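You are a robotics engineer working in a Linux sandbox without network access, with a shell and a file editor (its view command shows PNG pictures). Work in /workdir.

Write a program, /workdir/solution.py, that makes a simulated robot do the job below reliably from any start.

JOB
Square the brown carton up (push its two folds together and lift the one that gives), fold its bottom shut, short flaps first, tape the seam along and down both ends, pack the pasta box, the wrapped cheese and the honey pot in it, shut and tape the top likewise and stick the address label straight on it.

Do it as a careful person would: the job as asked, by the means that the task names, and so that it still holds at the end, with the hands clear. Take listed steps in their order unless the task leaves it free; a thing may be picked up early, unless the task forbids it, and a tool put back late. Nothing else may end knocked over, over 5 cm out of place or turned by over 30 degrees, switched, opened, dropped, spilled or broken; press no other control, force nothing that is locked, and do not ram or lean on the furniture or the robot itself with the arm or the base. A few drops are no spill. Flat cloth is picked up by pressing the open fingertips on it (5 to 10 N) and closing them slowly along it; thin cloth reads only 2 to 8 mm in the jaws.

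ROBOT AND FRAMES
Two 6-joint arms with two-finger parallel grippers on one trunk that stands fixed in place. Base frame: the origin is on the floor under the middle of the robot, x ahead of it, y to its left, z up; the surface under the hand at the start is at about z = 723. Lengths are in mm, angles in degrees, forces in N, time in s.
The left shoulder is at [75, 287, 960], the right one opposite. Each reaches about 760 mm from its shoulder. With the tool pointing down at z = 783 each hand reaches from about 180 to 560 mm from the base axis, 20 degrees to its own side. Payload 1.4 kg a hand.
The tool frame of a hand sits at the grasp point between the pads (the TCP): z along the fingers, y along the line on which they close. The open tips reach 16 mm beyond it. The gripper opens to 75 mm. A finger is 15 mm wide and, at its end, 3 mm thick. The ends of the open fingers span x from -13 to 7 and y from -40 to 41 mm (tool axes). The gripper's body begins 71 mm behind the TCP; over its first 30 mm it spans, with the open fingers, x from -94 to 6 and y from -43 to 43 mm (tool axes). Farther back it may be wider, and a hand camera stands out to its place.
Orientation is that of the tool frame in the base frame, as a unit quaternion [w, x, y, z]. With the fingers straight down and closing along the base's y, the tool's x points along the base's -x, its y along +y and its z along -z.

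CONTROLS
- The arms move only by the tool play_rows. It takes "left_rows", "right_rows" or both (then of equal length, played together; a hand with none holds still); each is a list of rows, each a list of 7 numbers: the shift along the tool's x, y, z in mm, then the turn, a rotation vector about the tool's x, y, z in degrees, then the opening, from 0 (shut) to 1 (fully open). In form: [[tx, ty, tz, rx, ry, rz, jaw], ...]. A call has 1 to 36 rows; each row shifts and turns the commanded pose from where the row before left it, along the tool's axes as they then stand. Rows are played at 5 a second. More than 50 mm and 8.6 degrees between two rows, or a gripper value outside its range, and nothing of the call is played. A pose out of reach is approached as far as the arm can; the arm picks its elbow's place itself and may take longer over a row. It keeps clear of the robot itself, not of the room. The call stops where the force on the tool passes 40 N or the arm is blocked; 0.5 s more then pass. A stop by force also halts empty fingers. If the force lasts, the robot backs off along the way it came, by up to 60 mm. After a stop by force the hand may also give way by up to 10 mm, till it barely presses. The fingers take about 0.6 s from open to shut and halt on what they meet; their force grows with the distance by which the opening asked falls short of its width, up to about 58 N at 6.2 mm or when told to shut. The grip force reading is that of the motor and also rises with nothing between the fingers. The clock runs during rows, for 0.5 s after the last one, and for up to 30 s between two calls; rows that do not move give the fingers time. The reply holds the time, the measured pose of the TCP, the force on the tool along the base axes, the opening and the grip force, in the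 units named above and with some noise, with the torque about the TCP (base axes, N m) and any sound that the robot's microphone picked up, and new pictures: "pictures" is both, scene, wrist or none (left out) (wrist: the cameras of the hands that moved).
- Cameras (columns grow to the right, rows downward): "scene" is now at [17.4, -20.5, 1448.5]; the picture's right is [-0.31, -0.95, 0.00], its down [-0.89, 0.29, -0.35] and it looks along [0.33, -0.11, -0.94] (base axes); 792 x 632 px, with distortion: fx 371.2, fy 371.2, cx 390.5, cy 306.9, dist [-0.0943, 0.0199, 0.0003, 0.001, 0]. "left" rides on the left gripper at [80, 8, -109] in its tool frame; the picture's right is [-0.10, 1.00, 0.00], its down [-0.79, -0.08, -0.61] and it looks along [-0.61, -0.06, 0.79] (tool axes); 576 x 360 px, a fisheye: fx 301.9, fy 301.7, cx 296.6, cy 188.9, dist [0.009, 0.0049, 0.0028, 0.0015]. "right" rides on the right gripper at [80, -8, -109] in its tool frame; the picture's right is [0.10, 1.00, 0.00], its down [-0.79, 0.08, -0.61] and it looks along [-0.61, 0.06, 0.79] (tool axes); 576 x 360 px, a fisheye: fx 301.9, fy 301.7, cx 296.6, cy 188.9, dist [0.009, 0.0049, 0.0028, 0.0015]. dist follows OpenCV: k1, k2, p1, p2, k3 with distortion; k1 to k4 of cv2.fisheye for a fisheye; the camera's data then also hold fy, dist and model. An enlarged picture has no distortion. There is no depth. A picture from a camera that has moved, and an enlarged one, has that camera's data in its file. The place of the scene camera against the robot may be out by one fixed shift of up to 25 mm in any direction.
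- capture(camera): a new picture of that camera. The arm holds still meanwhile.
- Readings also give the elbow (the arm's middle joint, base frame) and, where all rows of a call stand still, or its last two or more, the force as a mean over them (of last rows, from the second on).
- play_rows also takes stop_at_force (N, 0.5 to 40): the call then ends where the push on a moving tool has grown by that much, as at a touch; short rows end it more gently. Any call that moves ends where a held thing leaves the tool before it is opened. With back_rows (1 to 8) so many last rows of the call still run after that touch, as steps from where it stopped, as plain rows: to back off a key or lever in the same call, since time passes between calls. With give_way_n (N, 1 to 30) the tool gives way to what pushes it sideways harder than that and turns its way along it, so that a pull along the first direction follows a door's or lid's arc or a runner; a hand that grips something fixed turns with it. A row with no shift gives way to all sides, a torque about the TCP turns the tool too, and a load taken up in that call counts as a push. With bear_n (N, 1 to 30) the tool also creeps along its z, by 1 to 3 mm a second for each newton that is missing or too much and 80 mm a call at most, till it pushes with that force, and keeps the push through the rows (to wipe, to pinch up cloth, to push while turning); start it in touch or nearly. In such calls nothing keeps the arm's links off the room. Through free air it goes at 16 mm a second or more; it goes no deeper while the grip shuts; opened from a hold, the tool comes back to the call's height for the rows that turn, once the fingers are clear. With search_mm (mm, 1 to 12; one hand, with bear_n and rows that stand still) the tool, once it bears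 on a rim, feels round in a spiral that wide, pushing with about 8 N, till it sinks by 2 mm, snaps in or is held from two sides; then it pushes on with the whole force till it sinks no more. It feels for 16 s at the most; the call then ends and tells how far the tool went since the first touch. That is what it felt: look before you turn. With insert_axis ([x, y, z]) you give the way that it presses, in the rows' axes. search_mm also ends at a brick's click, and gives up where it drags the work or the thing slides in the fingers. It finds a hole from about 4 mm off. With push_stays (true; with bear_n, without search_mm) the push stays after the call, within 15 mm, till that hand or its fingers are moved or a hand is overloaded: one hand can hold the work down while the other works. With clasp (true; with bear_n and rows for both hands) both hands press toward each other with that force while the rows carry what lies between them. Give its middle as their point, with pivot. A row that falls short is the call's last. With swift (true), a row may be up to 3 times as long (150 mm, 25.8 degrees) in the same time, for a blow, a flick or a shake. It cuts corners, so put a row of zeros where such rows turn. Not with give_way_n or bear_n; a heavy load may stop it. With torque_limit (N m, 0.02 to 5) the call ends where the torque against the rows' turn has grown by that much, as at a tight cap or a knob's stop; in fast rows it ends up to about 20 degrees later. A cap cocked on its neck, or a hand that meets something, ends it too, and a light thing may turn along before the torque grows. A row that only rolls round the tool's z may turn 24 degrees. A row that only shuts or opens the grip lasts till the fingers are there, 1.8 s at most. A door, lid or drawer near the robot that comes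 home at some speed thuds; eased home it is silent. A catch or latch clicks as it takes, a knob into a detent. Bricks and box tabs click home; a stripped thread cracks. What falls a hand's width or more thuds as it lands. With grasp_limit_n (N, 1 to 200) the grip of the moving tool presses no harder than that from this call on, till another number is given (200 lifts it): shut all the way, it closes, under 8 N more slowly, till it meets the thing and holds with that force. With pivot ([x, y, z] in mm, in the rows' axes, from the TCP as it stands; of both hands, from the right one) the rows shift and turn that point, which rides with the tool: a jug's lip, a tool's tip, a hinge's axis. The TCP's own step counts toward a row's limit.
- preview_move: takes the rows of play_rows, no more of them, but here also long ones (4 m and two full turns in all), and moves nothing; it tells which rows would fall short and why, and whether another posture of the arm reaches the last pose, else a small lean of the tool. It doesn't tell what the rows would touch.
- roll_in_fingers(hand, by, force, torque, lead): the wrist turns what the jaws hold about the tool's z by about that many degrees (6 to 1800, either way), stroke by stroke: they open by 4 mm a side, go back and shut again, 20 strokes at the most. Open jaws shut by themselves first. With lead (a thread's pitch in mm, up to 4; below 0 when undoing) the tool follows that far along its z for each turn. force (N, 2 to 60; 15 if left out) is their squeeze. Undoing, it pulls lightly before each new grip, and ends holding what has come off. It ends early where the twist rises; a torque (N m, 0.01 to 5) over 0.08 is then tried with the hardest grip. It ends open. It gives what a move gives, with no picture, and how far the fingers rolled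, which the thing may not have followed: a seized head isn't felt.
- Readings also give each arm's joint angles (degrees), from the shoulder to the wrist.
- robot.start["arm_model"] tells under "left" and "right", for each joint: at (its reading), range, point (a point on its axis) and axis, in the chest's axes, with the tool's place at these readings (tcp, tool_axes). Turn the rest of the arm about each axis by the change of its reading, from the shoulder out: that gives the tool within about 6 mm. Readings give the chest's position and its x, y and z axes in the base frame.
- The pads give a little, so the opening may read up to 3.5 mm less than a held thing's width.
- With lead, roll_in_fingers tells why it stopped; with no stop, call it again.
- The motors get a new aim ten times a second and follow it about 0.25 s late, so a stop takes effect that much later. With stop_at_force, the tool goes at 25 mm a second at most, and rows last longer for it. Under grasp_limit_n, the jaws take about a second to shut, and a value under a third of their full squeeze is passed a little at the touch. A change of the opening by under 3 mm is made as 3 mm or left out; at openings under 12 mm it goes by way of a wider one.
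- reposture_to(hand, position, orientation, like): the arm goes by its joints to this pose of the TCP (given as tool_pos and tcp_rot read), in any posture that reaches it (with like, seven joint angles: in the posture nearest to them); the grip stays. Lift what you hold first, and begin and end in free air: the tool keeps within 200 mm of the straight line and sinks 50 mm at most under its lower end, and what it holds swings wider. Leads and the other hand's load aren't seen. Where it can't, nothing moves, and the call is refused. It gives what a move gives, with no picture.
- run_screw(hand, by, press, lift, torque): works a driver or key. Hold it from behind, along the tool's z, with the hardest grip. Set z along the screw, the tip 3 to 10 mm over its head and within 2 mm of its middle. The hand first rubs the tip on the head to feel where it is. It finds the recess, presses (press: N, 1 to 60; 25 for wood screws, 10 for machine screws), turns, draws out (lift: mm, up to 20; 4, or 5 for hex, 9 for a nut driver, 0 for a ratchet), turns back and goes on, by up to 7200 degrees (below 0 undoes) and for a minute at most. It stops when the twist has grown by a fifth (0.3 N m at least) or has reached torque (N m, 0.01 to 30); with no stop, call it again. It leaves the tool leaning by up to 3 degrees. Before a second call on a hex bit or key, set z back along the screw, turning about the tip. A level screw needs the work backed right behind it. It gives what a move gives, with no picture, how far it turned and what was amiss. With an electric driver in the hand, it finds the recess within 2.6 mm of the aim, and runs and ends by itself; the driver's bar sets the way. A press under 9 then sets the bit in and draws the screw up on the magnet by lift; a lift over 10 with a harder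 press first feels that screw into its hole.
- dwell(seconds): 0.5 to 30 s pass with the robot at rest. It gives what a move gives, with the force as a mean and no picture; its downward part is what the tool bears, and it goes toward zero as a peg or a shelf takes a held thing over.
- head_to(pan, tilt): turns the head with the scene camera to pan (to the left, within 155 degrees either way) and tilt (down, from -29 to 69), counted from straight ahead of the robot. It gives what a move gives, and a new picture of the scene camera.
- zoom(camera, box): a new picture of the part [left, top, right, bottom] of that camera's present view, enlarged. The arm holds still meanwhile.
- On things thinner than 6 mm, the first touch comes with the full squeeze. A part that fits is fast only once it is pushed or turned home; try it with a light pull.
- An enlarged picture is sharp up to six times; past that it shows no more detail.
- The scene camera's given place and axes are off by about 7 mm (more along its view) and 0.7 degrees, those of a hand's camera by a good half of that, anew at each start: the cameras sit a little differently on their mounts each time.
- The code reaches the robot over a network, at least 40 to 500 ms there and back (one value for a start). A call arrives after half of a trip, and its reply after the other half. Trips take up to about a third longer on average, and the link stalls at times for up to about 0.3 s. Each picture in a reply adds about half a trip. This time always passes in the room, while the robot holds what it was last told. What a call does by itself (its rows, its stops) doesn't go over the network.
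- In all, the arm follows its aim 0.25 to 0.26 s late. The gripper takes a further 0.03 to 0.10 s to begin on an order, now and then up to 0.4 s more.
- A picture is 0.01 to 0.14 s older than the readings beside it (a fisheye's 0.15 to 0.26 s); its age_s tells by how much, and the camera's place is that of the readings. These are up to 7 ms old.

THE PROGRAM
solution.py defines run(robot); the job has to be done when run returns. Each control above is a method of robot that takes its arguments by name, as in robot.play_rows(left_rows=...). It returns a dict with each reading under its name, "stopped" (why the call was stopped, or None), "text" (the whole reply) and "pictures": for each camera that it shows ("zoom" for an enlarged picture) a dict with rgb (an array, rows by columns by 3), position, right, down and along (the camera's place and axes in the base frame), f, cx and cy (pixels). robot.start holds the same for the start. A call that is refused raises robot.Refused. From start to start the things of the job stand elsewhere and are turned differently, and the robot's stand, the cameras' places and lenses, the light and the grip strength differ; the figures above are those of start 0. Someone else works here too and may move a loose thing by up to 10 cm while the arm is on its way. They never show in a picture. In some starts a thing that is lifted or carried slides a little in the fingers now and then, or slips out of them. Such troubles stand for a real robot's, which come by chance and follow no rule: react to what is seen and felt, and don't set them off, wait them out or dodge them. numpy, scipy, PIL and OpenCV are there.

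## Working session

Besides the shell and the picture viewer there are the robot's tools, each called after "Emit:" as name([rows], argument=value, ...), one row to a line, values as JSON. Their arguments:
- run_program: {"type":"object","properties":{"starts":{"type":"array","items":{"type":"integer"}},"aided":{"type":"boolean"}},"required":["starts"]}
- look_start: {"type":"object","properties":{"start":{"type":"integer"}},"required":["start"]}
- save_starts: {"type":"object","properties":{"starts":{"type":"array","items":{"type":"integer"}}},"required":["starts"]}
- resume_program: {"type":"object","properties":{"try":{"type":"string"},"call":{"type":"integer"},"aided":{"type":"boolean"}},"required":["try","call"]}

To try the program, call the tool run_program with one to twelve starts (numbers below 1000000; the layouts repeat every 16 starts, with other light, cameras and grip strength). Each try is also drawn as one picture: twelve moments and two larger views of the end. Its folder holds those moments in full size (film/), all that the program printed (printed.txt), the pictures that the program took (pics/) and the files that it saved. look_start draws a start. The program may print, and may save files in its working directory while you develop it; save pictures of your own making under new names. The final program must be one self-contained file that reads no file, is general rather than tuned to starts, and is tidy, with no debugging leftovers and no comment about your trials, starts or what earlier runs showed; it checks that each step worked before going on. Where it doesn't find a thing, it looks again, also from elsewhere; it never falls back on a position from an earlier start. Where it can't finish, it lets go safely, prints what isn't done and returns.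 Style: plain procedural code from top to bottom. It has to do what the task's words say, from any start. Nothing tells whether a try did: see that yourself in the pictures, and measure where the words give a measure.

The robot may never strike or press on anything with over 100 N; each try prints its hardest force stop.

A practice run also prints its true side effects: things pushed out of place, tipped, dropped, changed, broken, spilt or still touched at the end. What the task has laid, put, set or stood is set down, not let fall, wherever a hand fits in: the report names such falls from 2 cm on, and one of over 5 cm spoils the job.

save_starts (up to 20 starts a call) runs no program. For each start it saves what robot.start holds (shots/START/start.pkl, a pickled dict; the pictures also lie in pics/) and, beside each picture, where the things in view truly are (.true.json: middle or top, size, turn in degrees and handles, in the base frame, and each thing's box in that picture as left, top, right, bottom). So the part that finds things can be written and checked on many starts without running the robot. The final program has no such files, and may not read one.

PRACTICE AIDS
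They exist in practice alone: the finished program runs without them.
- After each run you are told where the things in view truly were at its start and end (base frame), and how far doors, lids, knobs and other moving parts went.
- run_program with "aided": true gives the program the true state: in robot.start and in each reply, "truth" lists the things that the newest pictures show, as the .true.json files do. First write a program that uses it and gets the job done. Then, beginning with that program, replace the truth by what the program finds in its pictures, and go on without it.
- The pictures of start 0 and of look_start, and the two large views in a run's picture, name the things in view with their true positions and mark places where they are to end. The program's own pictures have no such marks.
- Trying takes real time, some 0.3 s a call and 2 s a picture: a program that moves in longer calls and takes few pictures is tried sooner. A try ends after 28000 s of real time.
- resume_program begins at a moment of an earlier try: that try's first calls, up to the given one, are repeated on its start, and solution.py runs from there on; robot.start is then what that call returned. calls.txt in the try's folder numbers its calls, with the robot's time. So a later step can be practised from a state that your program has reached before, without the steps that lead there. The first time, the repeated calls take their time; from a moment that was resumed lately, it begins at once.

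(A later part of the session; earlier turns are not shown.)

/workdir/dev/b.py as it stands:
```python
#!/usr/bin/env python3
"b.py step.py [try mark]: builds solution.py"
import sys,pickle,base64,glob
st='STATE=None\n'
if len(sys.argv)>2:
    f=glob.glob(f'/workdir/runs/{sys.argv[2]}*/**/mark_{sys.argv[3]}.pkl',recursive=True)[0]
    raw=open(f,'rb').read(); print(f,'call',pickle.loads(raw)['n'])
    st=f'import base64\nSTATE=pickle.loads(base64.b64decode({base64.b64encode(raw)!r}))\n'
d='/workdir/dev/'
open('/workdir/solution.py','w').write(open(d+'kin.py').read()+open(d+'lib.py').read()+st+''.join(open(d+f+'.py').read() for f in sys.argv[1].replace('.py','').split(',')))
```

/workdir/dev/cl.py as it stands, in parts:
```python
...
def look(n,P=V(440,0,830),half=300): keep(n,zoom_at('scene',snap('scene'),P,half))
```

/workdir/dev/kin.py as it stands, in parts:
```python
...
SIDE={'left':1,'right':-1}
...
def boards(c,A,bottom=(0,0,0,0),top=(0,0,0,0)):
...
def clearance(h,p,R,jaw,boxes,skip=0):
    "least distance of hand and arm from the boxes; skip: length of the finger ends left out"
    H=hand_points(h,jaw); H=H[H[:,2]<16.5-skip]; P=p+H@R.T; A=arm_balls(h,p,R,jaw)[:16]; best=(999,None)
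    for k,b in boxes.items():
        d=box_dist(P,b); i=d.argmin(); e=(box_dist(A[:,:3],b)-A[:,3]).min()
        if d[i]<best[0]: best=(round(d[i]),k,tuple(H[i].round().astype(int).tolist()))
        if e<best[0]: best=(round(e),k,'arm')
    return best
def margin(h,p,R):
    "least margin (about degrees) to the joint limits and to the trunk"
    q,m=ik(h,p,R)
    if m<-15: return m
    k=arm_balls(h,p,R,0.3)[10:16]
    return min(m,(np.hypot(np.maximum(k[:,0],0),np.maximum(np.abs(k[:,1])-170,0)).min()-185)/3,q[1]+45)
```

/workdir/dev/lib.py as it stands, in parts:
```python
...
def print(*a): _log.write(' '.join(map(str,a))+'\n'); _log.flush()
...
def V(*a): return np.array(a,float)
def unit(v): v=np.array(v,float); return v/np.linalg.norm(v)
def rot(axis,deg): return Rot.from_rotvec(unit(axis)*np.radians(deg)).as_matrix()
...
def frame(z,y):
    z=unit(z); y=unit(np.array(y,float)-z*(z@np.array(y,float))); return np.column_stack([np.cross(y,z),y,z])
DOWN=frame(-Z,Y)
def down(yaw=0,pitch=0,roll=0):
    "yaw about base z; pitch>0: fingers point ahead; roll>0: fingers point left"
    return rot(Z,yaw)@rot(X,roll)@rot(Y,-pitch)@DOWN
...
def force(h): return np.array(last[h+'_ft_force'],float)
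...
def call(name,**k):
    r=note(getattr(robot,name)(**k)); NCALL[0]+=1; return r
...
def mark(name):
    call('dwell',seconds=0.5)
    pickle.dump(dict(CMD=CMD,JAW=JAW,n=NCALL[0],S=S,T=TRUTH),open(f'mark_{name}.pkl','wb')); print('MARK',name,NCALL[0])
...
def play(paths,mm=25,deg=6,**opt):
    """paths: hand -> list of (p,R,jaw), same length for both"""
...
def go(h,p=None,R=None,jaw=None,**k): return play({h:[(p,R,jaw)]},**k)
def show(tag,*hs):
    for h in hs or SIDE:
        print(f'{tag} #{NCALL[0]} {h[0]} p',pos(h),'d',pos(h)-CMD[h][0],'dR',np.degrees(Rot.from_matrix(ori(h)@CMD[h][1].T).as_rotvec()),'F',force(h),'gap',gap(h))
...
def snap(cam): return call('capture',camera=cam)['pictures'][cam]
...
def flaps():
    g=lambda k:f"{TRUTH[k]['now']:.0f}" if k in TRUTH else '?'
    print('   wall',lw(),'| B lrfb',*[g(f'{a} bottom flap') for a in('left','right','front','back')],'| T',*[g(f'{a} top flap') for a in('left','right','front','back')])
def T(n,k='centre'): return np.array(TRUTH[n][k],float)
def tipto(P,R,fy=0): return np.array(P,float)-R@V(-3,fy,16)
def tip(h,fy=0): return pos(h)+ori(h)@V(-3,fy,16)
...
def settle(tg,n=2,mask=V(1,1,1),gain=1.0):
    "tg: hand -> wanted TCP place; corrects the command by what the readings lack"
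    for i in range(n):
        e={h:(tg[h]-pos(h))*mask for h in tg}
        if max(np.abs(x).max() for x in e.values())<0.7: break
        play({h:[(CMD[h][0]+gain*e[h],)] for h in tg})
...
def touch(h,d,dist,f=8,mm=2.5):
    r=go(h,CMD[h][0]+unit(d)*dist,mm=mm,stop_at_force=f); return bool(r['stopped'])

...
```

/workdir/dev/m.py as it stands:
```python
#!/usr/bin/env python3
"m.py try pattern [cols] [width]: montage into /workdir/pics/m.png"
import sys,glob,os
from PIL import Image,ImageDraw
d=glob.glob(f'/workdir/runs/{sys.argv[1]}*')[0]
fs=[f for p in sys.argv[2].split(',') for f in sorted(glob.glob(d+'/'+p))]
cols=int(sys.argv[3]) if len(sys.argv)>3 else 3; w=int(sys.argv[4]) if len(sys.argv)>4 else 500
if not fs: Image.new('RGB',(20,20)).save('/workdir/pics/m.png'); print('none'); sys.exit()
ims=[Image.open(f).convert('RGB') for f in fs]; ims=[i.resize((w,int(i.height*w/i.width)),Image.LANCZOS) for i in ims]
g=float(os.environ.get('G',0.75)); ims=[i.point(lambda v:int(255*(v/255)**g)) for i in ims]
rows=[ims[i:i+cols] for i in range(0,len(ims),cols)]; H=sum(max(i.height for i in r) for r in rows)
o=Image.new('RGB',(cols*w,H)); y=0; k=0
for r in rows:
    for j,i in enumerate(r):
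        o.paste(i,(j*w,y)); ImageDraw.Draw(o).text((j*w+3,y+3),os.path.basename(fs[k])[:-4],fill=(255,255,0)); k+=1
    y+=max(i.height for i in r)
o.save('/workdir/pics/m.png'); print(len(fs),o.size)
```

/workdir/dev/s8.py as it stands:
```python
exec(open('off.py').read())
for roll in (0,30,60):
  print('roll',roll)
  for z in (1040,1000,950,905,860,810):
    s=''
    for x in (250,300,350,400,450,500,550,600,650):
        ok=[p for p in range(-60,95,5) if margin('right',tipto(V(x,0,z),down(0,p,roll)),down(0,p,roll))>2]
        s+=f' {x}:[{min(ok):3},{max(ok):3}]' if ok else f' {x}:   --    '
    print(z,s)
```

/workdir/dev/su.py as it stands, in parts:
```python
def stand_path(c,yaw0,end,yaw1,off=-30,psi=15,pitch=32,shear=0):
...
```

View /workdir/pics/m.png

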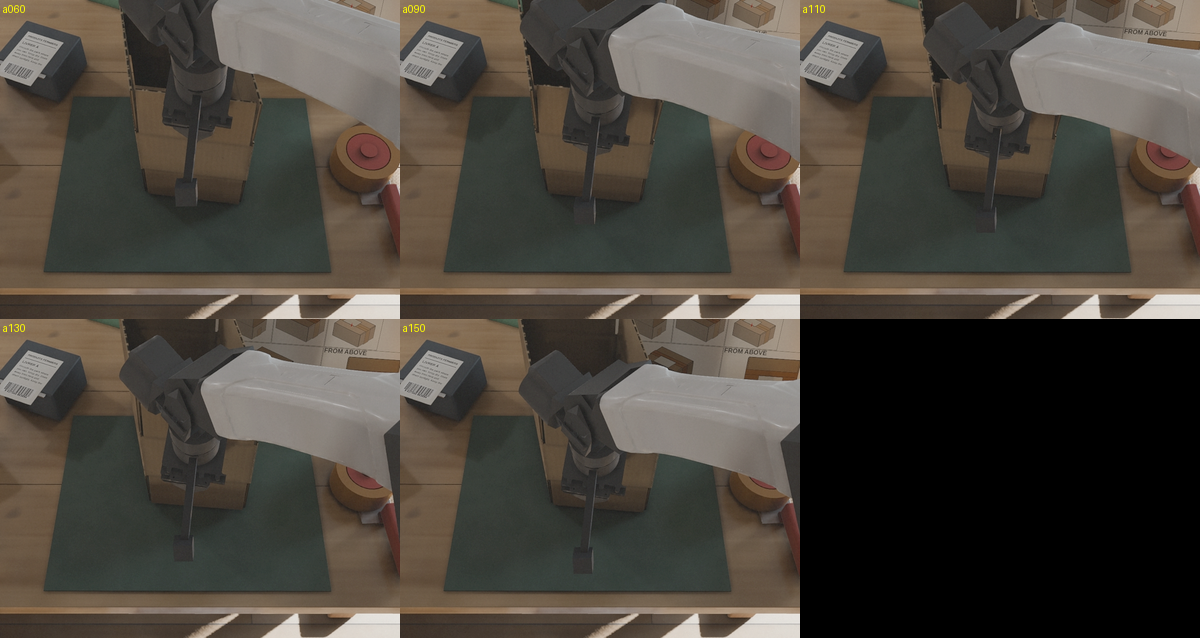

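```bash
cd /workdir/dev
cat > t22.py <<'EOF'
def fl(name):
    "hinge middle, hinge axis, inward direction"
    P,a=T(name,'pivot'),unit(T(name,'axis')); i=unit(np.cross(a,Z))
    if i@(V(472,3,0)-P)<0: i=-i
    return P,a,i
def main():
    h='right'; nm='right bottom flap'
    go(h,CMD[h][0]+V(-10,-10,15),rot(Y,-10)@CMD[h][1]); go(h,V(300,-170,1040),down(0,25,20),0); snap('scene')
    P,a,i=fl('front bottom flap'); R=down(5,45,0); q=P+rot(Z,5)@X*75+Z*50
    play({'left':[(tipto(q+V(-30,0,70),R),R,0.5),(tipto(q,R),R,0.5),(None,None,0)]},grasp_limit_n=30); show('hold','left')
    snap('scene'); P,a,i=fl(nm); yaw=np.degrees(np.arctan2(i[1],i[0])); print(P,a,i,yaw); P=P-Y*20
    R=down(yaw,15,10)
    def at(th,r=45): t=np.radians(th); d=Z*np.cos(t)+i*np.sin(t); n=-i*np.cos(t)+Z*np.sin(t); return (tipto(P+d*r+n*3,R),R,0)
    play({h:[(tipto(P+Z*115-i*70,R),R,0),(tipto(P+Z*65-i*50,R),R,0)]}); snap('scene'); flaps()
    for top in (60,90,110,130,150):
        play({h:[at(t,60 if t<70 else 45) for t in range(0,top+1,10)]},mm=12); settle({h:at(top,60 if top<70 else 45)[0]}); look(f'a{top:03}'); print(top,'F',force(h),T(nm,'pivot'),tip(h)-P); flaps()
        play({h:[at(t,60 if t<70 else 45) for t in range(top,-1,-15)]+[(tipto(P+Z*65-i*50,R),R,0)]},mm=15); snap('scene'); print('  free',T(nm,'pivot')); flaps()
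    mark('end')
EOF
python3 b.py su,cl,t22 037 up
```

```text
/workdir/runs/037_start10/mark_up.pkl call 192
```

Emit:
resume_program(try="037_start10", call=192, aided=true)

```text
start 10: the program ran to its end; ended at 415 s after 44 calls; force stops 10, the hardest at 60 N; side effects: parcel front bottom is still touched; parcel right is still touched; parcel back bottom is still touched; parcel right bottom is still touched; picture: runs/040_start10/film.png
truly, at the start (base frame, mm): pasta box middle [517.0, 396.0, 750.0], turned 133.0 degrees; brown carton inside top [407.0, 114.0, 806.0], turned -91.0 degrees; wrapped cheese middle [321.0, 364.0, 740.0], turned 144.0 degrees; honey pot middle [398.0, -456.0, 751.0], turned 46.0 degrees; address label middle [665.0, 279.0, 795.0], turned -112.0 degrees; brown carton back bottom flap middle [356.0, -45.0, 734.0], turned to 0.0 degrees (shut 90.0, open 0.0); brown carton front bottom flap middle [360.0, 115.0, 725.0], turned to 0.0 degrees (shut 90.0, open 0.0); brown carton back wall middle [448.0, -47.0, 734.0], turned to 178.0 degrees (shut 90.0, open 0.0); brown carton left bottom flap middle [365.0, 155.0, 731.0], turned to 0.0 degrees (shut 90.0, open 0.0); brown carton left wall middle [452.0, 153.0, 731.0], turned to 2.0 degrees (shut 90.0, open 0.0); brown carton back top flap middle [539.0, -50.0, 734.0], turned to 0.0 degrees (shut 90.0, open 0.0); brown carton front top flap middle [543.0, 110.0, 725.0], turned to 0.0 degrees (shut 90.0, open 0.0); brown carton left top flap middle [540.0, 150.0, 731.0], turned to 0.0 degrees (shut 90.0, open 0.0); red tape gun middle [443.0, -330.0, 749.0], turned 4.0 degrees
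truly, at the end (base frame, mm): brown carton middle [490.0, 91.0, 854.0], turned -177.0 degrees; pasta box middle [517.0, 396.0, 750.0], turned 133.0 degrees; brown carton inside top [495.0, 9.0, 899.0], turned -177.0 degrees; wrapped cheese middle [321.0, 364.0, 740.0], turned 144.0 degrees; honey pot middle [398.0, -456.0, 751.0], turned 46.0 degrees; address label middle [665.0, 279.0, 795.0], turned -112.0 degrees; brown carton front bottom flap middle [490.0, 91.0, 946.0], turned to -0.3 degrees (shut 90.0, open 0.0); brown carton right wall middle [379.0, 3.0, 854.0], turned to 94.0 degrees (shut 90.0, open 0.0); brown carton right bottom flap middle [404.0, 6.0, 933.0], turned to 38.6 degrees (shut 90.0, open 0.0); brown carton left bottom flap middle [623.0, 16.0, 941.0], turned to -1.1 degrees (shut 90.0, open 0.0); brown carton right top flap middle [379.0, 3.0, 767.0], turned to -0.0 degrees (shut 90.0, open 0.0); brown carton back wall middle [510.0, -72.0, 854.0], turned to 86.0 degrees (shut 90.0, open 0.0); brown carton back bottom flap middle [511.0, -82.0, 944.0], turned to -14.0 degrees (shut 90.0, open 0.0); brown carton left wall middle [622.0, 16.0, 854.0], turned to 94.0 degrees (shut 90.0, open 0.0); brown carton back top flap middle [511.0, -78.0, 763.0], turned to -8.6 degrees (shut 90.0, open 0.0); brown carton front top flap middle [491.0, 87.0, 763.0], turned to 5.7 degrees (shut 90.0, open 0.0)
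truly, parts that move: brown carton back bottom flap turns from 90 (shut) to 0 (open) degrees: 0 at the start, -15.2 to 0 on the way, -14 at the end; brown carton front bottom flap turns from 90 (shut) to 0 (open) degrees: 0 at the start, -2.4 to 1.2 on the way, -0.3 at the end; brown carton back wall turns from 90 (shut) to 0 (open) degrees: 178 at the start, 81.3 to 178 on the way, 86 at the end; brown carton left bottom flap turns from 90 (shut) to 0 (open) degrees: 0 at the start, -1.2 to 0 on the way, -1.1 at the end; brown carton left wall turns from 90 (shut) to 0 (open) degrees: 2 at the start, 2 to 98.7 on the way, 94 at the end; brown carton back top flap turns from 90 (shut) to 0 (open) degrees: 0 at the start, -8.6 to 1.5 on the way, -8.6 at the end; brown carton front top flap turns from 90 (shut) to 0 (open) degrees: 0 at the start, -1.2 to 5.7 on the way, 5.7 at the end; brown carton left top flap turns from 90 (shut) to 0 (open) degrees: 0 at the start, 0 to 0.7 on the way, 0.7 at the end
```

```bash
cd /workdir; head -c 5000 runs/040*/log.txt; python3 dev/m.py 040 'a???.png' 3 400
```

```text
hold #196 l p [544.3  89.2 966.6] d [-5.  -0.2  2.4] dR [ 0.8  1.3 -0.5] F [-9.9  4.7  1.2] gap 3.2
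[351.  -8. 901.] [0.2 1.  0. ] [ 1.  -0.2  0. ] -12.65255650055797
   wall 74.0 | B lrfb -1 -0 -1 -1 | T 1 -0 -0 2
60 F [-11.6  -3.9  -1.7] [384. -10. 901.] [ 51.5 -10.   31.1]
   wall 97.1 | B lrfb -1 29 -2 -2 | T 1 -0 -1 1
  free [384. -10. 901.]
   wall 97.1 | B lrfb -1 13 -1 -2 | T 1 -0 -1 1
90 F [-13.8  -0.1  21.1] [384. -10. 901.] [ 38.7 -11.2   5.1]
   wall 97.1 | B lrfb -1 30 -2 -5 | T 1 -0 -1 1
  free [384. -10. 901.]
   wall 97.0 | B lrfb -1 14 -2 -1 | T 1 -0 -1 1
  TEXT 215 stopped in row 1 (right hand): the force on the tool passed its limit at 49 N (the readings are from after the stop); the commanded pose is now the measured one
  TEXT 216 stopped in row 1 (right hand): the force on the tool passed its limit at 41 N (the readings are from after the stop); the commanded pose is now the measured one
110 F [-4.4 -1.5 14.8] [383.  -9. 901.] [ 36.5 -10.8   6.6]
   wall 96.4 | B lrfb -1 29 -2 -6 | T 1 -0 -0 1
  free [386. -10. 901.]
   wall 98.7 | B lrfb -1 14 -2 -1 | T 1 -0 -1 1
  TEXT 221 stopped in row 18 (right hand): the force on the tool passed its limit at 50 N (the readings are from after the stop); the commanded pose is now the measured one
  TEXT 222 stopped in row 2 (right hand): the force on the tool passed its limit at 47 N (the readings are from after the stop); the commanded pose is now the measured one
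  TEXT 223 stopped in row 2 (right hand): the force on the tool passed its limit at 47 N (the readings are from after the stop); the commanded pose is now the measured one
130 F [-4.7 -2.1 15.1] [386.  -6. 901.] [39.5 -5.9  5.5]
   wall 98.6 | B lrfb -1 25 -2 -7 | T 1 -0 2 -2
  TEXT 226 stopped in row 4 (right hand): the force on the tool passed its limit at 49 N (the readings are from after the stop); the commanded pose is now the measured one
  free [386.  -5. 901.]
   wall 98.5 | B lrfb -1 26 -2 -6 | T 1 -0 2 -3
  TEXT 228 stopped in row 21 (right hand): the force on the tool passed its limit at 51 N (the readings are from after the stop); the commanded pose is now the measured one
  TEXT 229 stopped in row 2 (right hand): the force on the tool passed its limit at 60 N (the readings are from after the stop); the commanded pose is now the measured one
  TEXT 230 stopped in row 2 (right hand): the force on the tool passed its limit at 48 N (the readings are from after the stop); the commanded pose is now the measured one
150 F [-7.  -4.5 16.2] [379.   2. 901.] [23.2  7.8 -9.4]
   wall 94.0 | B lrfb -1 38 -0 -15 | T 1 -0 5 -8
  TEXT 233 stopped in row 4 (right hand): the force on the tool passed its limit at 40 N (the readings are from after the stop); the commanded pose is now the measured one
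  free [379.   3. 901.]
   wall 94.0 | B lrfb -1 39 -0 -14 | T 1 -0 6 -9
MARK end 235
5 (1200, 638)
```

View /workdir/pics/m.png

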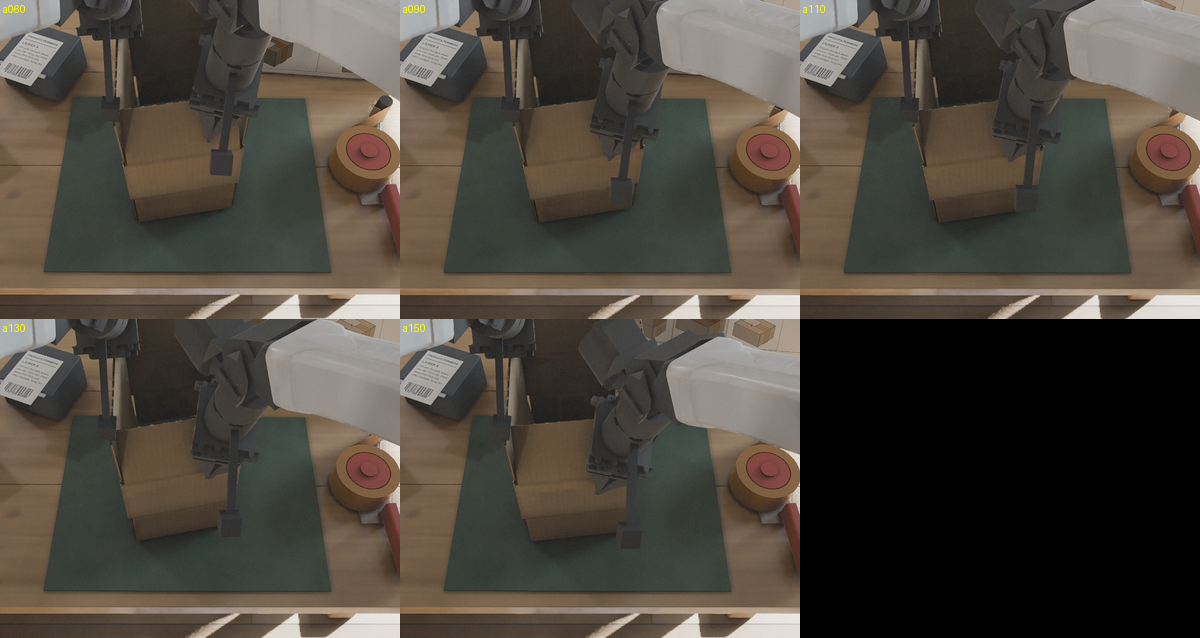

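```bash
cd /workdir/dev
cat >> off.py <<'EOF'
def orient(h,pitch,roll,spin): return down(0,pitch,-SIDE[h]*roll)@rot(Z,-SIDE[h]*spin)
def search(h,ways,jaw=0,fy=0,P=range(-20,75,5),Rl=range(-10,65,5),Sp=range(-120,121,15),top=6,skip=12,wm=1.5,cap=25):
    "ways: list of (tip place, boxes)"
    res=[]
    for pi in P:
        for ro in Rl:
            for sp in Sp:
                R=orient(h,pi,ro,sp); m=min(margin(h,tipto(t,R,fy),R) for t,b in ways)
                if m<2: continue
                c=(999,)
                for t,b in ways[::-1]:
                    c=min(c,clearance(h,tipto(t,R,fy),R,jaw,b,skip),key=lambda e:e[0])
                    if c[0]<0: break
                res.append((min(m*wm,c[0],cap)+0.01*(m+c[0]),pi,ro,sp,round(m),c))
    res.sort(key=lambda e:-e[0])
    for r in res[:top]: print('   pitch %d roll %d spin %d margin %d'%r[1:5],r[5])
EOF
cat > s9.py <<'EOF'
exec(open('off.py').read())
A=np.column_stack([-Z,X,Y])  # upside down; 'l' far, 'r' near
def rr(t): return np.interp(t,[0,50,105],[72,50,45])
for zc,lab in((854,'bottom'),(778,'top')):
  for xc in (450,):
    c=V(xc,0,zc)
    for nm,i in (('r',X),('l',-X)):
        P=c-i*122+Z*47; ways=[]
        for t in (-12,0,25,50,75,105):
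            B=boards(c,A,(max(t,0) if nm=='l' else 0,88 if nm=='l' else max(t,0),0,0)); B={k:v for k,v in B.items() if 'T' not in k and not (k==nm+'B' and t<60)}
            ways.append((P+(Z*np.cos(np.radians(t))+i*np.sin(np.radians(t)))*rr(t)+Z*2,B))
        print(lab,xc,nm); search('right',ways,Sp=range(-90,91,30))
EOF
time python3 s9.py
```

```text
bottom 450 r
   pitch 5 roll 10 spin 0 margin 15 (11, 'rB', (7, -6, 0))
   pitch 0 roll 15 spin -90 margin 15 (11, 'rB', (7, 6, 0))
   pitch 0 roll 15 spin -30 margin 13 (11, 'rB', (7, -6, 0))
   pitch 0 roll 15 spin -60 margin 13 (11, 'rB', (7, 6, 0))
   pitch 5 roll 10 spin -30 margin 13 (11, 'rB', (7, 6, 0))
   pitch -5 roll 20 spin -60 margin 13 (11, 'rB', (7, -6, 0))
bottom 450 l
   pitch 35 roll 15 spin -90 margin 4 (3, 'lB', (7, 6, 0))
   pitch 40 roll 15 spin -90 margin 12 (2, 'fB', (50, -4, -128))
   pitch 35 roll 20 spin -90 margin 9 (2, 'lB', (7, 6, 0))
   pitch 30 roll 25 spin -90 margin 6 (2, 'lB', (7, 6, 0))
   pitch 25 roll 30 spin -90 margin 3 (2, 'lB', (7, 6, 0))
   pitch 45 roll 15 spin -90 margin 21 (1, 'bB', (-94, 43, -71))
top 450 r
   pitch 0 roll 10 spin -30 margin 25 (12, 'rB', (7, -6, 0))
   pitch 0 roll 5 spin 0 margin 21 (12, 'rB', (-17, -6, 0))
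   pitch 5 roll 0 spin 0 margin 21 (12, 'rB', (7, 0, 0))
   pitch 0 roll 0 spin 0 margin 15 (12, 'rB', (-17, 0, 0))
   pitch 0 roll -5 spin 0 margin 9 (12, 'rB', (-17, 6, 0))
   pitch 5 roll 10 spin 0 margin 32 (11, 'rB', (7, -6, 0))
top 450 l
   pitch 30 roll 15 spin -90 margin 10 (5, 'lB', (7, 6, 0))
   pitch 25 roll 20 spin -90 margin 7 (5, 'lB', (7, 6, 0))
   pitch 20 roll 25 spin -90 margin 4 (5, 'lB', (7, 6, 0))
   pitch 30 roll 20 spin -90 margin 16 (4, 'lB', (7, 6, 0))
   pitch 25 roll 25 spin -90 margin 13 (4, 'lB', (7, 6, 0))
   pitch 20 roll 30 spin -90 margin 10 (4, 'lB', (7, 6, 0))
real	0m18.032s
user	0m17.970s
sys	0m0.102s
```

```bash
cd /workdir/dev; cat > fold.py <<'EOF'
def orient(h,pitch,roll,spin=0,yaw=0): return down(yaw,pitch,-SIDE[h]*roll)@rot(Z,-SIDE[h]*spin)
def hinges(end):
    "hinge middles near, far, left, right of the flaps that are up"
    snap('scene'); P=[T(f'{k} {end} flap','pivot') for k in('left','right','front','back')]
    s=sorted(P[:2],key=lambda p:p[0]); l=sorted(P[2:],key=lambda p:-p[1]); return s[0],s[1],l[0],l[1]
def arc(P,i,t,r): t=np.radians(t); return P+(Z*np.cos(t)+i*np.sin(t))*r+(Z*np.sin(t)-i*np.cos(t))*2
def short_flap(end,far,h='right',top=106):
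    n,f,l,r=hinges(end); P=f if far else n; i=unit((n-f) if far else (f-n)); yaw=np.degrees(np.arctan2((f-n)[1],(f-n)[0]))
    W=[]
    for t,rad in ((-15,125),(-18,72),(0,68),(15,63),(30,59),(45,57),(60,56),(75,56),(90,56),(top,56)):
        R=orient(h,np.interp(t,[0,100],[45,27] if far else [12,8]),15 if far else 10,0,yaw); W.append((tipto(arc(P,i,t,rad),R),R,0))
    play({h:W[:2]})
    for k in (4,6,9):
        play({h:W[k-2:k+1] if k<9 else W[7:]},mm=8); snap('scene'); print('  ',k,'tip',tip(h)-P,'F',force(h),'moved',(hinges(end)[1 if far else 0]-P)); flaps()
    settle({h:W[-1][0]}); look('s%d'%far); flaps()
    R=orient(h,40 if far else 22,15,0,yaw); play({h:[(W[-1][0]+Z*50,),(tipto(P+i*70+Z*115,R),R,0)]}); snap('scene'); flaps()
EOF
cat > t23.py <<'EOF'
def main():
    call('head_to',pan=0,tilt=58)
    go('left',V(330,330,1000),DOWN,0)
    c=V(452,25,807); h='right'
    W,W2,F=stand_path(c,-1,V(400,0,0),-90,shear=-22)
    p,R,j=W[0]
    play({h:[(V(330,-200,1010),R,j),(p+Z*30,R,j),W[0]]})
    play({h:W[1:3]},mm=10)
    play({h:W[3:]},mm=8,deg=3,grasp_limit_n=30)
    play({h:W2},mm=15,deg=4); snap('scene'); flaps(); show('hang',h)
    touch(h,-Z,30,5); show('touch',h); snap('scene'); flaps(); print(T('back bottom flap','pivot'),T('front bottom flap','pivot'))
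    go(h,CMD[h][0]+V(45,0,1),mm=8); show('drag',h); snap('scene'); flaps(); print(T('back bottom flap','pivot'),T('front bottom flap','pivot'))
    go(h,jaw=0.4); p,R=CMD[h]; play({h:[(p+V(-10,0,40),rot(Y,-8)@R),(p+V(-30,-10,75),rot(Y,-22)@R)]}); look('c1'); flaps()
    go(h,V(300,-120,1040),orient(h,22,20),0)
    mark('up')
    short_flap('bottom',False); short_flap('bottom',True)
    go(h,V(380,-220,1010),orient(h,25,30),0); look('t'); print(hinges('bottom'))
    mark('short')
EOF
python3 b.py su,cl,fold,t23 020 end
```

```text
/workdir/runs/020_start10/mark_end.pkl call 155
```

Emit:
resume_program(try="020_start10", call=155, aided=true)

```text
start 10: the program ran to its end; ended at 371 s after 37 calls; force stops 0; side effects: none; picture: runs/041_start10/film.png
truly, at the start (base frame, mm): pasta box middle [517.0, 396.0, 750.0], turned 133.0 degrees; brown carton inside top [407.0, 114.0, 806.0], turned -91.0 degrees; wrapped cheese middle [321.0, 364.0, 740.0], turned 144.0 degrees; honey pot middle [398.0, -456.0, 751.0], turned 46.0 degrees; address label middle [665.0, 279.0, 795.0], turned -112.0 degrees; brown carton back bottom flap middle [356.0, -45.0, 734.0], turned to 0.0 degrees (shut 90.0, open 0.0); brown carton front bottom flap middle [360.0, 115.0, 725.0], turned to 0.0 degrees (shut 90.0, open 0.0); brown carton back wall middle [448.0, -47.0, 734.0], turned to 178.0 degrees (shut 90.0, open 0.0); brown carton left bottom flap middle [365.0, 155.0, 731.0], turned to 0.0 degrees (shut 90.0, open 0.0); brown carton left wall middle [452.0, 153.0, 731.0], turned to 2.0 degrees (shut 90.0, open 0.0); brown carton back top flap middle [539.0, -50.0, 734.0], turned to 0.0 degrees (shut 90.0, open 0.0); brown carton front top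 flap middle [543.0, 110.0, 725.0], turned to 0.0 degrees (shut 90.0, open 0.0); brown carton left top flap middle [540.0, 150.0, 731.0], turned to 0.0 degrees (shut 90.0, open 0.0); red tape gun middle [443.0, -330.0, 749.0], turned 4.0 degrees
truly, at the end (base frame, mm): brown carton middle [484.0, 87.0, 854.0], turned -171.0 degrees; pasta box middle [517.0, 396.0, 750.0], turned 133.0 degrees; brown carton inside top [497.0, 6.0, 899.0], turned -171.0 degrees; wrapped cheese middle [321.0, 364.0, 740.0], turned 144.0 degrees; address label middle [665.0, 279.0, 795.0], turned -112.0 degrees; brown carton left bottom flap middle [613.0, 24.0, 942.0], turned to -1.0 degrees (shut 90.0, open 0.0); brown carton back bottom flap middle [499.0, -77.0, 946.0], turned to -1.4 degrees (shut 90.0, open 0.0); brown carton front bottom flap middle [484.0, 86.0, 946.0], turned to 1.1 degrees (shut 90.0, open 0.0); brown carton left wall middle [612.0, 24.0, 854.0], turned to 86.1 degrees (shut 90.0, open 0.0); brown carton right bottom flap middle [389.0, -12.0, 938.0], turned to 25.8 degrees (shut 90.0, open 0.0); brown carton back wall middle [499.0, -76.0, 854.0], turned to 93.9 degrees (shut 90.0, open 0.0); brown carton right wall middle [371.0, -14.0, 854.0], turned to 86.1 degrees (shut 90.0, open 0.0); brown carton left top flap middle [611.0, 24.0, 767.0], turned to 0.7 degrees (shut 90.0, open 0.0); brown carton back top flap middle [499.0, -77.0, 763.0], turned to -1.1 degrees (shut 90.0, open 0.0); brown carton front top flap middle [484.0, 85.0, 763.0], turned to 1.6 degrees (shut 90.0, open 0.0); brown carton right top flap middle [371.0, -13.0, 767.0], turned to -0.1 degrees (shut 90.0, open 0.0)
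truly, parts that move: brown carton back bottom flap turns from 90 (shut) to 0 (open) degrees: 0 at the start, -4.3 to 3.8 on the way, -1.4 at the end; brown carton front bottom flap turns from 90 (shut) to 0 (open) degrees: 0 at the start, 0 to 1.2 on the way, 1.1 at the end; brown carton back wall turns from 90 (shut) to 0 (open) degrees: 178 at the start, 93.9 to 178 on the way, 93.9 at the end; brown carton left bottom flap turns from 90 (shut) to 0 (open) degrees: 0 at the start, -1.2 to 0 on the way, -1 at the end; brown carton left wall turns from 90 (shut) to 0 (open) degrees: 2 at the start, 2 to 86.1 on the way, 86.1 at the end; brown carton back top flap turns from 90 (shut) to 0 (open) degrees: 0 at the start, -5.2 to 1.6 on the way, -1.1 at the end; brown carton front top flap turns from 90 (shut) to 0 (open) degrees: 0 at the start, -0.3 to 6.1 on the way, 1.6 at the end; brown carton left top flap turns from 90 (shut) to 0 (open) degrees: 0 at the start, 0 to 0.7 on the way, 0.7 at the end
```

```bash
cd /workdir; head -c 5000 runs/041*/log.txt; python3 dev/m.py 041 'c1.png,s?.png,t.png' 4 400
```

```text
   wall 70.5 | B lrfb -1 -0 1 -0 | T 1 -0 -0 2
hang #162 r p [364.5 -85.1 997.5] d [-0.4 -3.1 14.3] dR [ 0.  -1.8  3.2] F [ 2.   1.  17.8] gap 2.9
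touch #163 r p [364.9 -81.2 999.2] d [0. 0. 0.] dR [0. 0. 0.] F [-5.9 -4.  -0.9] gap 2.6
   wall 70.5 | B lrfb -1 -0 1 -1 | T 1 -0 -0 2
[411. -80. 905.] [448.  79. 906.]
drag #165 r p [ 386.8  -85.8 1006.8] d [-23.1  -4.6   6.6] dR [-0.3  4.4  0.2] F [-10.7  -2.1  12.9] gap 2.6
   wall 70.6 | B lrfb -1 -0 1 -1 | T 1 -0 -0 2
[424. -82. 913.] [462.  77. 913.]
   wall 70.6 | B lrfb -1 -0 1 -1 | T 1 -0 0 1
MARK up 172
   4 tip [20.8 -1.3 53.5] F [-6.  -3.7  6.1] moved [9. 2. 0.]
   wall 77.7 | B lrfb -1 24 1 -3 | T 1 -0 3 -0
   6 tip [38.1  1.2 30.6] F [-8.3 -5.5  2.4] moved [21. -2.  0.]
   wall 83.1 | B lrfb -1 38 1 -2 | T 1 -0 2 -0
   9 tip [38.7  4.6 -0.8] F [-5.2 -4.1 23.7] moved [41.  0.  0.]
   wall 84.3 | B lrfb -1 48 1 -3 | T 1 -0 3 -2
   wall 84.3 | B lrfb -1 55 1 -4 | T 1 -0 6 -5
   wall 86.1 | B lrfb -1 26 1 -1 | T 1 -0 2 -1
  !! reach right [ 633.    24.8 1030.1] [29.  61.6 13.8 57.8 94.2 24.7] -20.3
  TEXT 191 right hand out of reach, approached as far as the arm can: row 8 (row 8: the arm can't take that pose from this posture; short by 11.0 mm and 1.0 degrees)
ABORT reach 191
2 (1600, 319)
```

View /workdir/pics/m.png

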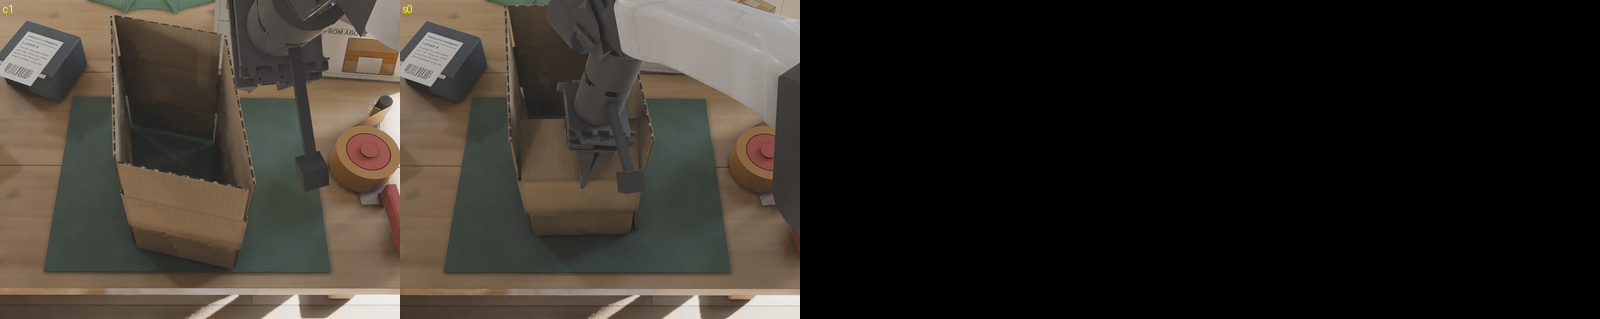

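```bash
cd /workdir/dev
cat > t24.py <<'EOF'
def main():
    n,f,l,r=hinges('bottom'); a=unit(T('front bottom flap','axis')); a*=np.sign(a[0]); yaw=np.degrees(np.arctan2(a[1],a[0])); v=np.cross(Z,a); mid=(l+r)/2
    H={'left':(l-a*((l-mid)@a),-v),'right':(r-a*((r-mid)@a),v)}
    def W(h,t,rad=58):
        R=orient(h,np.interp(t,[0,90],[15,10]),np.interp(t,[60,130],[40,25]),0,yaw); return (tipto(arc(*H[h],t,rad),R),R,0)
    play({h:[W(h,-50,150),W(h,-25,70)] for h in SIDE})
    for top,hold in ((45,0),(70,0),(90,0),(90,20),(110,0),(130,0),(150,0)):
        r=play({h:[W(h,t) for t in range(0,top+1,5)] for h in SIDE},mm=12); settle({h:W(h,top)[0] for h in SIDE})
        if hold: call('dwell',seconds=hold)
        look(f'a{top:03}'); print(top,hold,'F',force('left'),force('right'),T('front bottom flap','pivot')); flaps()
        play({h:[W(h,t) for t in range(top,-1,-15)] for h in SIDE},mm=15); snap('scene'); print('  free'); flaps()
    call('dwell',seconds=20); snap('scene'); flaps()
EOF
python3 b.py su,cl,fold,t24 041 up
```

```text
/workdir/runs/041_start10/mark_up.pkl call 172
```

Emit:
resume_program(try="041_start10", call=172, aided=true)

```text
start 10: the program ran to its end; ended at 467 s after 55 calls; force stops 0; side effects: none; picture: runs/042_start10/film.png
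truly, at the start (base frame, mm): pasta box middle [517.0, 396.0, 750.0], turned 133.0 degrees; brown carton inside top [407.0, 114.0, 806.0], turned -91.0 degrees; wrapped cheese middle [321.0, 364.0, 740.0], turned 144.0 degrees; honey pot middle [398.0, -456.0, 751.0], turned 46.0 degrees; address label middle [665.0, 279.0, 795.0], turned -112.0 degrees; brown carton back bottom flap middle [356.0, -45.0, 734.0], turned to 0.0 degrees (shut 90.0, open 0.0); brown carton front bottom flap middle [360.0, 115.0, 725.0], turned to 0.0 degrees (shut 90.0, open 0.0); brown carton back wall middle [448.0, -47.0, 734.0], turned to 178.0 degrees (shut 90.0, open 0.0); brown carton left bottom flap middle [365.0, 155.0, 731.0], turned to 0.0 degrees (shut 90.0, open 0.0); brown carton left wall middle [452.0, 153.0, 731.0], turned to 2.0 degrees (shut 90.0, open 0.0); brown carton back top flap middle [539.0, -50.0, 734.0], turned to 0.0 degrees (shut 90.0, open 0.0); brown carton front top flap middle [543.0, 110.0, 725.0], turned to 0.0 degrees (shut 90.0, open 0.0); brown carton left top flap middle [540.0, 150.0, 731.0], turned to 0.0 degrees (shut 90.0, open 0.0); red tape gun middle [443.0, -330.0, 749.0], turned 4.0 degrees
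truly, at the end (base frame, mm): brown carton middle [472.0, 80.0, 854.0], turned -168.0 degrees; pasta box middle [517.0, 396.0, 750.0], turned 133.0 degrees; brown carton inside top [489.0, 1.0, 899.0], turned -168.0 degrees; wrapped cheese middle [321.0, 364.0, 740.0], turned 144.0 degrees; brown carton front bottom flap middle [473.0, 80.0, 946.0], turned to 1.3 degrees (shut 90.0, open 0.0); brown carton back bottom flap middle [366.0, -42.0, 946.0], turned to 0.9 degrees (shut 90.0, open 0.0); brown carton left bottom flap middle [539.0, 42.0, 942.0], turned to -1.1 degrees (shut 90.0, open 0.0); brown carton back wall middle [366.0, -42.0, 854.0], turned to 144.0 degrees (shut 90.0, open 0.0); brown carton right bottom flap middle [300.0, -4.0, 942.0], turned to -1.1 degrees (shut 90.0, open 0.0); brown carton left wall middle [538.0, 43.0, 854.0], turned to 36.0 degrees (shut 90.0, open 0.0); brown carton right wall middle [301.0, -5.0, 854.0], turned to 36.0 degrees (shut 90.0, open 0.0); brown carton back top flap middle [367.0, -43.0, 763.0], turned to -0.7 degrees (shut 90.0, open 0.0); brown carton front top flap middle [472.0, 80.0, 763.0], turned to 1.2 degrees (shut 90.0, open 0.0); brown carton left top flap middle [539.0, 42.0, 767.0], turned to -1.2 degrees (shut 90.0, open 0.0); brown carton right top flap middle [301.0, -5.0, 767.0], turned to -0.1 degrees (shut 90.0, open 0.0); red tape gun middle [443.0, -331.0, 749.0], turned 4.0 degrees
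truly, parts that move: brown carton back bottom flap turns from 90 (shut) to 0 (open) degrees: 0 at the start, -2.6 to 3.8 on the way, 0.9 at the end; brown carton front bottom flap turns from 90 (shut) to 0 (open) degrees: 0 at the start, 0 to 3.7 on the way, 1.3 at the end; brown carton back wall turns from 90 (shut) to 0 (open) degrees: 178 at the start, 98 to 178 on the way, 144 at the end; brown carton left bottom flap turns from 90 (shut) to 0 (open) degrees: 0 at the start, -1.7 to 0 on the way, -1.1 at the end; brown carton left wall turns from 90 (shut) to 0 (open) degrees: 2 at the start, 2 to 82 on the way, 36 at the end; brown carton back top flap turns from 90 (shut) to 0 (open) degrees: 0 at the start, -3.3 to 1.6 on the way, -0.7 at the end; brown carton front top flap turns from 90 (shut) to 0 (open) degrees: 0 at the start, -0.5 to 5.9 on the way, 1.2 at the end; brown carton left top flap turns from 90 (shut) to 0 (open) degrees: 0 at the start, -1.2 to 0.7 on the way, -1.2 at the end
```

```bash
cd /workdir; head -c 5000 runs/042*/log.txt; python3 dev/m.py 042 'a???.png' 3 400
```

```text
45 0 F [-7.7  2.7 -1.3] [ 3.5 -0.4  1.9] [512.  63. 905.]
   wall 25.2 | B lrfb -2 -2 3 3 | T 1 -0 -0 -0
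  free
   wall 52.0 | B lrfb -2 -2 2 2 | T 1 -0 -0 -0
70 0 F [-4.2  1.3  1.2] [-0.3 -0.6 -2.8] [524.  49. 905.]
   wall 13.8 | B lrfb -1 -1 2 2 | T 1 -0 -0 -1
  free
   wall 44.3 | B lrfb -1 -1 2 2 | T 1 -0 -0 -0
90 0 F [-2.5  0.7  2. ] [-4.3 -3.6  3.1] [523.  45. 905.]
   wall 10.3 | B lrfb -1 -1 2 2 | T 1 -0 -0 -1
  free
   wall 41.2 | B lrfb -1 -1 2 1 | T 1 -0 -0 -1
90 20 F [-1.7  0.7  0. ] [-0.9 -2.1  4. ] [511.  44. 905.]
   wall 10.0 | B lrfb -1 -1 2 1 | T 1 -0 0 -1
  free
   wall 39.0 | B lrfb -1 -1 2 1 | T 0 -0 0 -1
110 0 F [-8.2  2.9 -1.3] [-1.2 -0.3  2.8] [513.  36. 905.]
   wall 19.6 | B lrfb -1 -1 1 1 | T -0 -0 1 -1
  free
   wall 37.5 | B lrfb -1 -1 1 1 | T -0 -0 1 -1
130 0 F [ 4.1 -2.1  3.5] [ 1.8 -0.6 -4. ] [496.  50. 905.]
   wall 18.7 | B lrfb -1 -1 1 1 | T -1 -0 2 -1
  free
   wall 35.8 | B lrfb -1 -1 1 1 | T -1 -0 1 -1
150 0 F [ 3.5 -2.2  2.3] [-6.6 -3.   0.3] [504.  51. 903.]
   wall 27.0 | B lrfb -1 -1 1 1 | T -1 -0 2 -1
  free
   wall 36.0 | B lrfb -1 -1 1 1 | T -1 -0 1 -1
   wall 36.0 | B lrfb -1 -1 1 1 | T -1 -0 1 -1
6 (1200, 638)
```

View /workdir/pics/m.png

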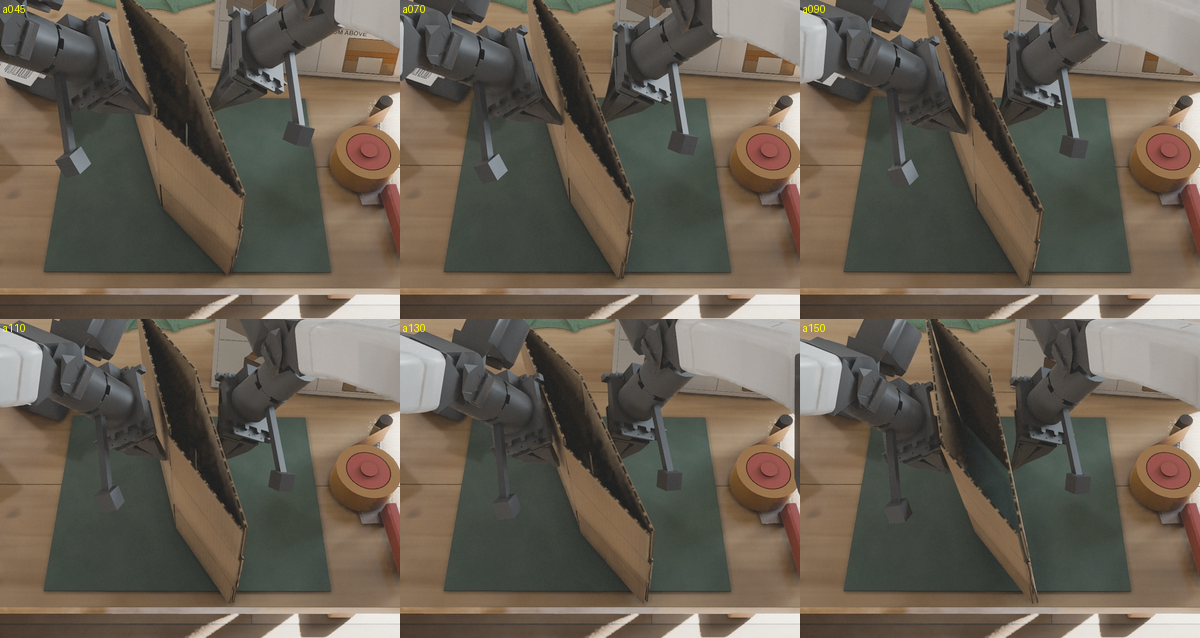

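```bash
cd /workdir/dev
cat > su.py <<'EOF'
def stand_path(c,yaw0,end,yaw1,off=0,psi=55,depth=28,shear=0):
    "c: middle of the lying tube; yaw0: heading of its axis; end: middle of where it is to stand"
    def pose(t,yaw,mid,g,up=0,deep=depth):
        A=rot(Z,yaw)@rot(Y,t); o=V(mid[0],mid[1],723+131*np.sin(np.radians(t))+84*np.cos(np.radians(t))+up)
        R=A@frame(rot(Z,psi)@X,-Z)
        return (o+A@V(-131+deep,off+shear*(1-t/90),82)-R@V(3,0,16),R,g/75)
    W=[pose(0,yaw0,c,45,0,-15),pose(0,yaw0,c,45),pose(0,yaw0,c,0)]
    W2=[pose(t,yaw0+(yaw1-yaw0)*t/90,c+(end-c)*min(1,t/60),0,25) for t in range(0,91,10)]
    return W,W2,pose(90,yaw1,end,0,0)
EOF
cat > s7.py <<'EOF'
exec(open('off.py').read()); exec(open('su.py').read())
for psi in (50,60,70):
  for c,y0,end,y1 in (((452,25),0,(430,0),0),((400,-60),20,(430,-60),0),((400,0),-25,(430,0),0),((500,60),-25,(450,0),0),((452,25),0,(430,0),-45)):
    c=V(*c,807); W,W2,F=stand_path(c,y0,V(*end,0),y1,psi=psi)
    B=boards(c,rot(Z,y0)); del B['bB']
    print(psi,c,y0,[round(margin('right',p,R)) for p,R,j in W+W2+[F]],clearance('right',*W[1],B))
EOF
python3 s7.py
```

```text
50 [452.  25. 807.] 0 [-29, -23, -23, -17, -7, -5, 1, 10, 22, 35, 44, 25, 7, 13] (14, 'rB', (70, 7, -107))
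50 [400. -60. 807.] 20 [-101, -68, -68, -60, -5, -4, 2, 11, 24, 40, 42, 27, 12, 18] (14, 'rB', (70, 7, -107))
50 [400.   0. 807.] -25 [-36, -26, -26, -26, -22, -16, -9, 1, 14, 30, 48, 28, 7, 13] (14, 'rB', (70, 7, -107))
50 [500.  60. 807.] -25 [-9, 1, 1, 1, 1, 4, 8, 15, 24, 36, 42, 20, -1, 4] (14, 'rB', (70, 7, -107))
50 [452.  25. 807.] 0 [-29, -23, -23, -17, -9, -7, -2, 5, 13, 22, 31, 40, 47, 47] (14, 'rB', (70, 7, -107))
60 [452.  25. 807.] 0 [-33, -25, -25, -19, -3, 0, 5, 14, 24, 37, 42, 37, 20, 26] (17, 'rB', (70, 7, -107))
60 [400. -60. 807.] 20 [-81, -54, -54, -45, 3, 4, 9, 19, 31, 34, 33, 32, 22, 27] (17, 'rB', (70, 7, -107))
60 [400.   0. 807.] -25 [-34, -16, -16, -24, -20, -15, -8, 2, 15, 30, 47, 39, 20, 26] (17, 'rB', (70, 7, -107))
60 [500.  60. 807.] -25 [-7, 3, 3, 3, 4, 6, 10, 16, 25, 37, 46, 33, 11, 16] (17, 'rB', (70, 7, -107))
60 [452.  25. 807.] 0 [-33, -25, -25, -19, -5, -4, 0, 5, 12, 19, 26, 34, 40, 40] (17, 'rB', (70, 7, -107))
70 [452.  25. 807.] 0 [-34, -25, -25, -18, 4, 6, 11, 19, 29, 35, 31, 28, 24, 24] (15, 'rB', (70, 7, -107))
70 [400. -60. 807.] 20 [-61, -41, -41, -33, 9, 13, 17, 20, 21, 22, 22, 21, 21, 21] (15, 'rB', (70, 7, -107))
70 [400.   0. 807.] -25 [-20, -22, -22, -15, -17, -12, -5, 4, 17, 32, 37, 30, 24, 24] (15, 'rB', (70, 7, -107))
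70 [500.  60. 807.] -25 [-3, -1, -1, 4, 7, 9, 13, 19, 28, 39, 36, 29, 24, 24] (15, 'rB', (70, 7, -107))
70 [452.  25. 807.] 0 [-34, -25, -25, -18, 1, 1, 3, 7, 12, 17, 24, 29, 34, 35] (15, 'rB', (70, 7, -107))
```

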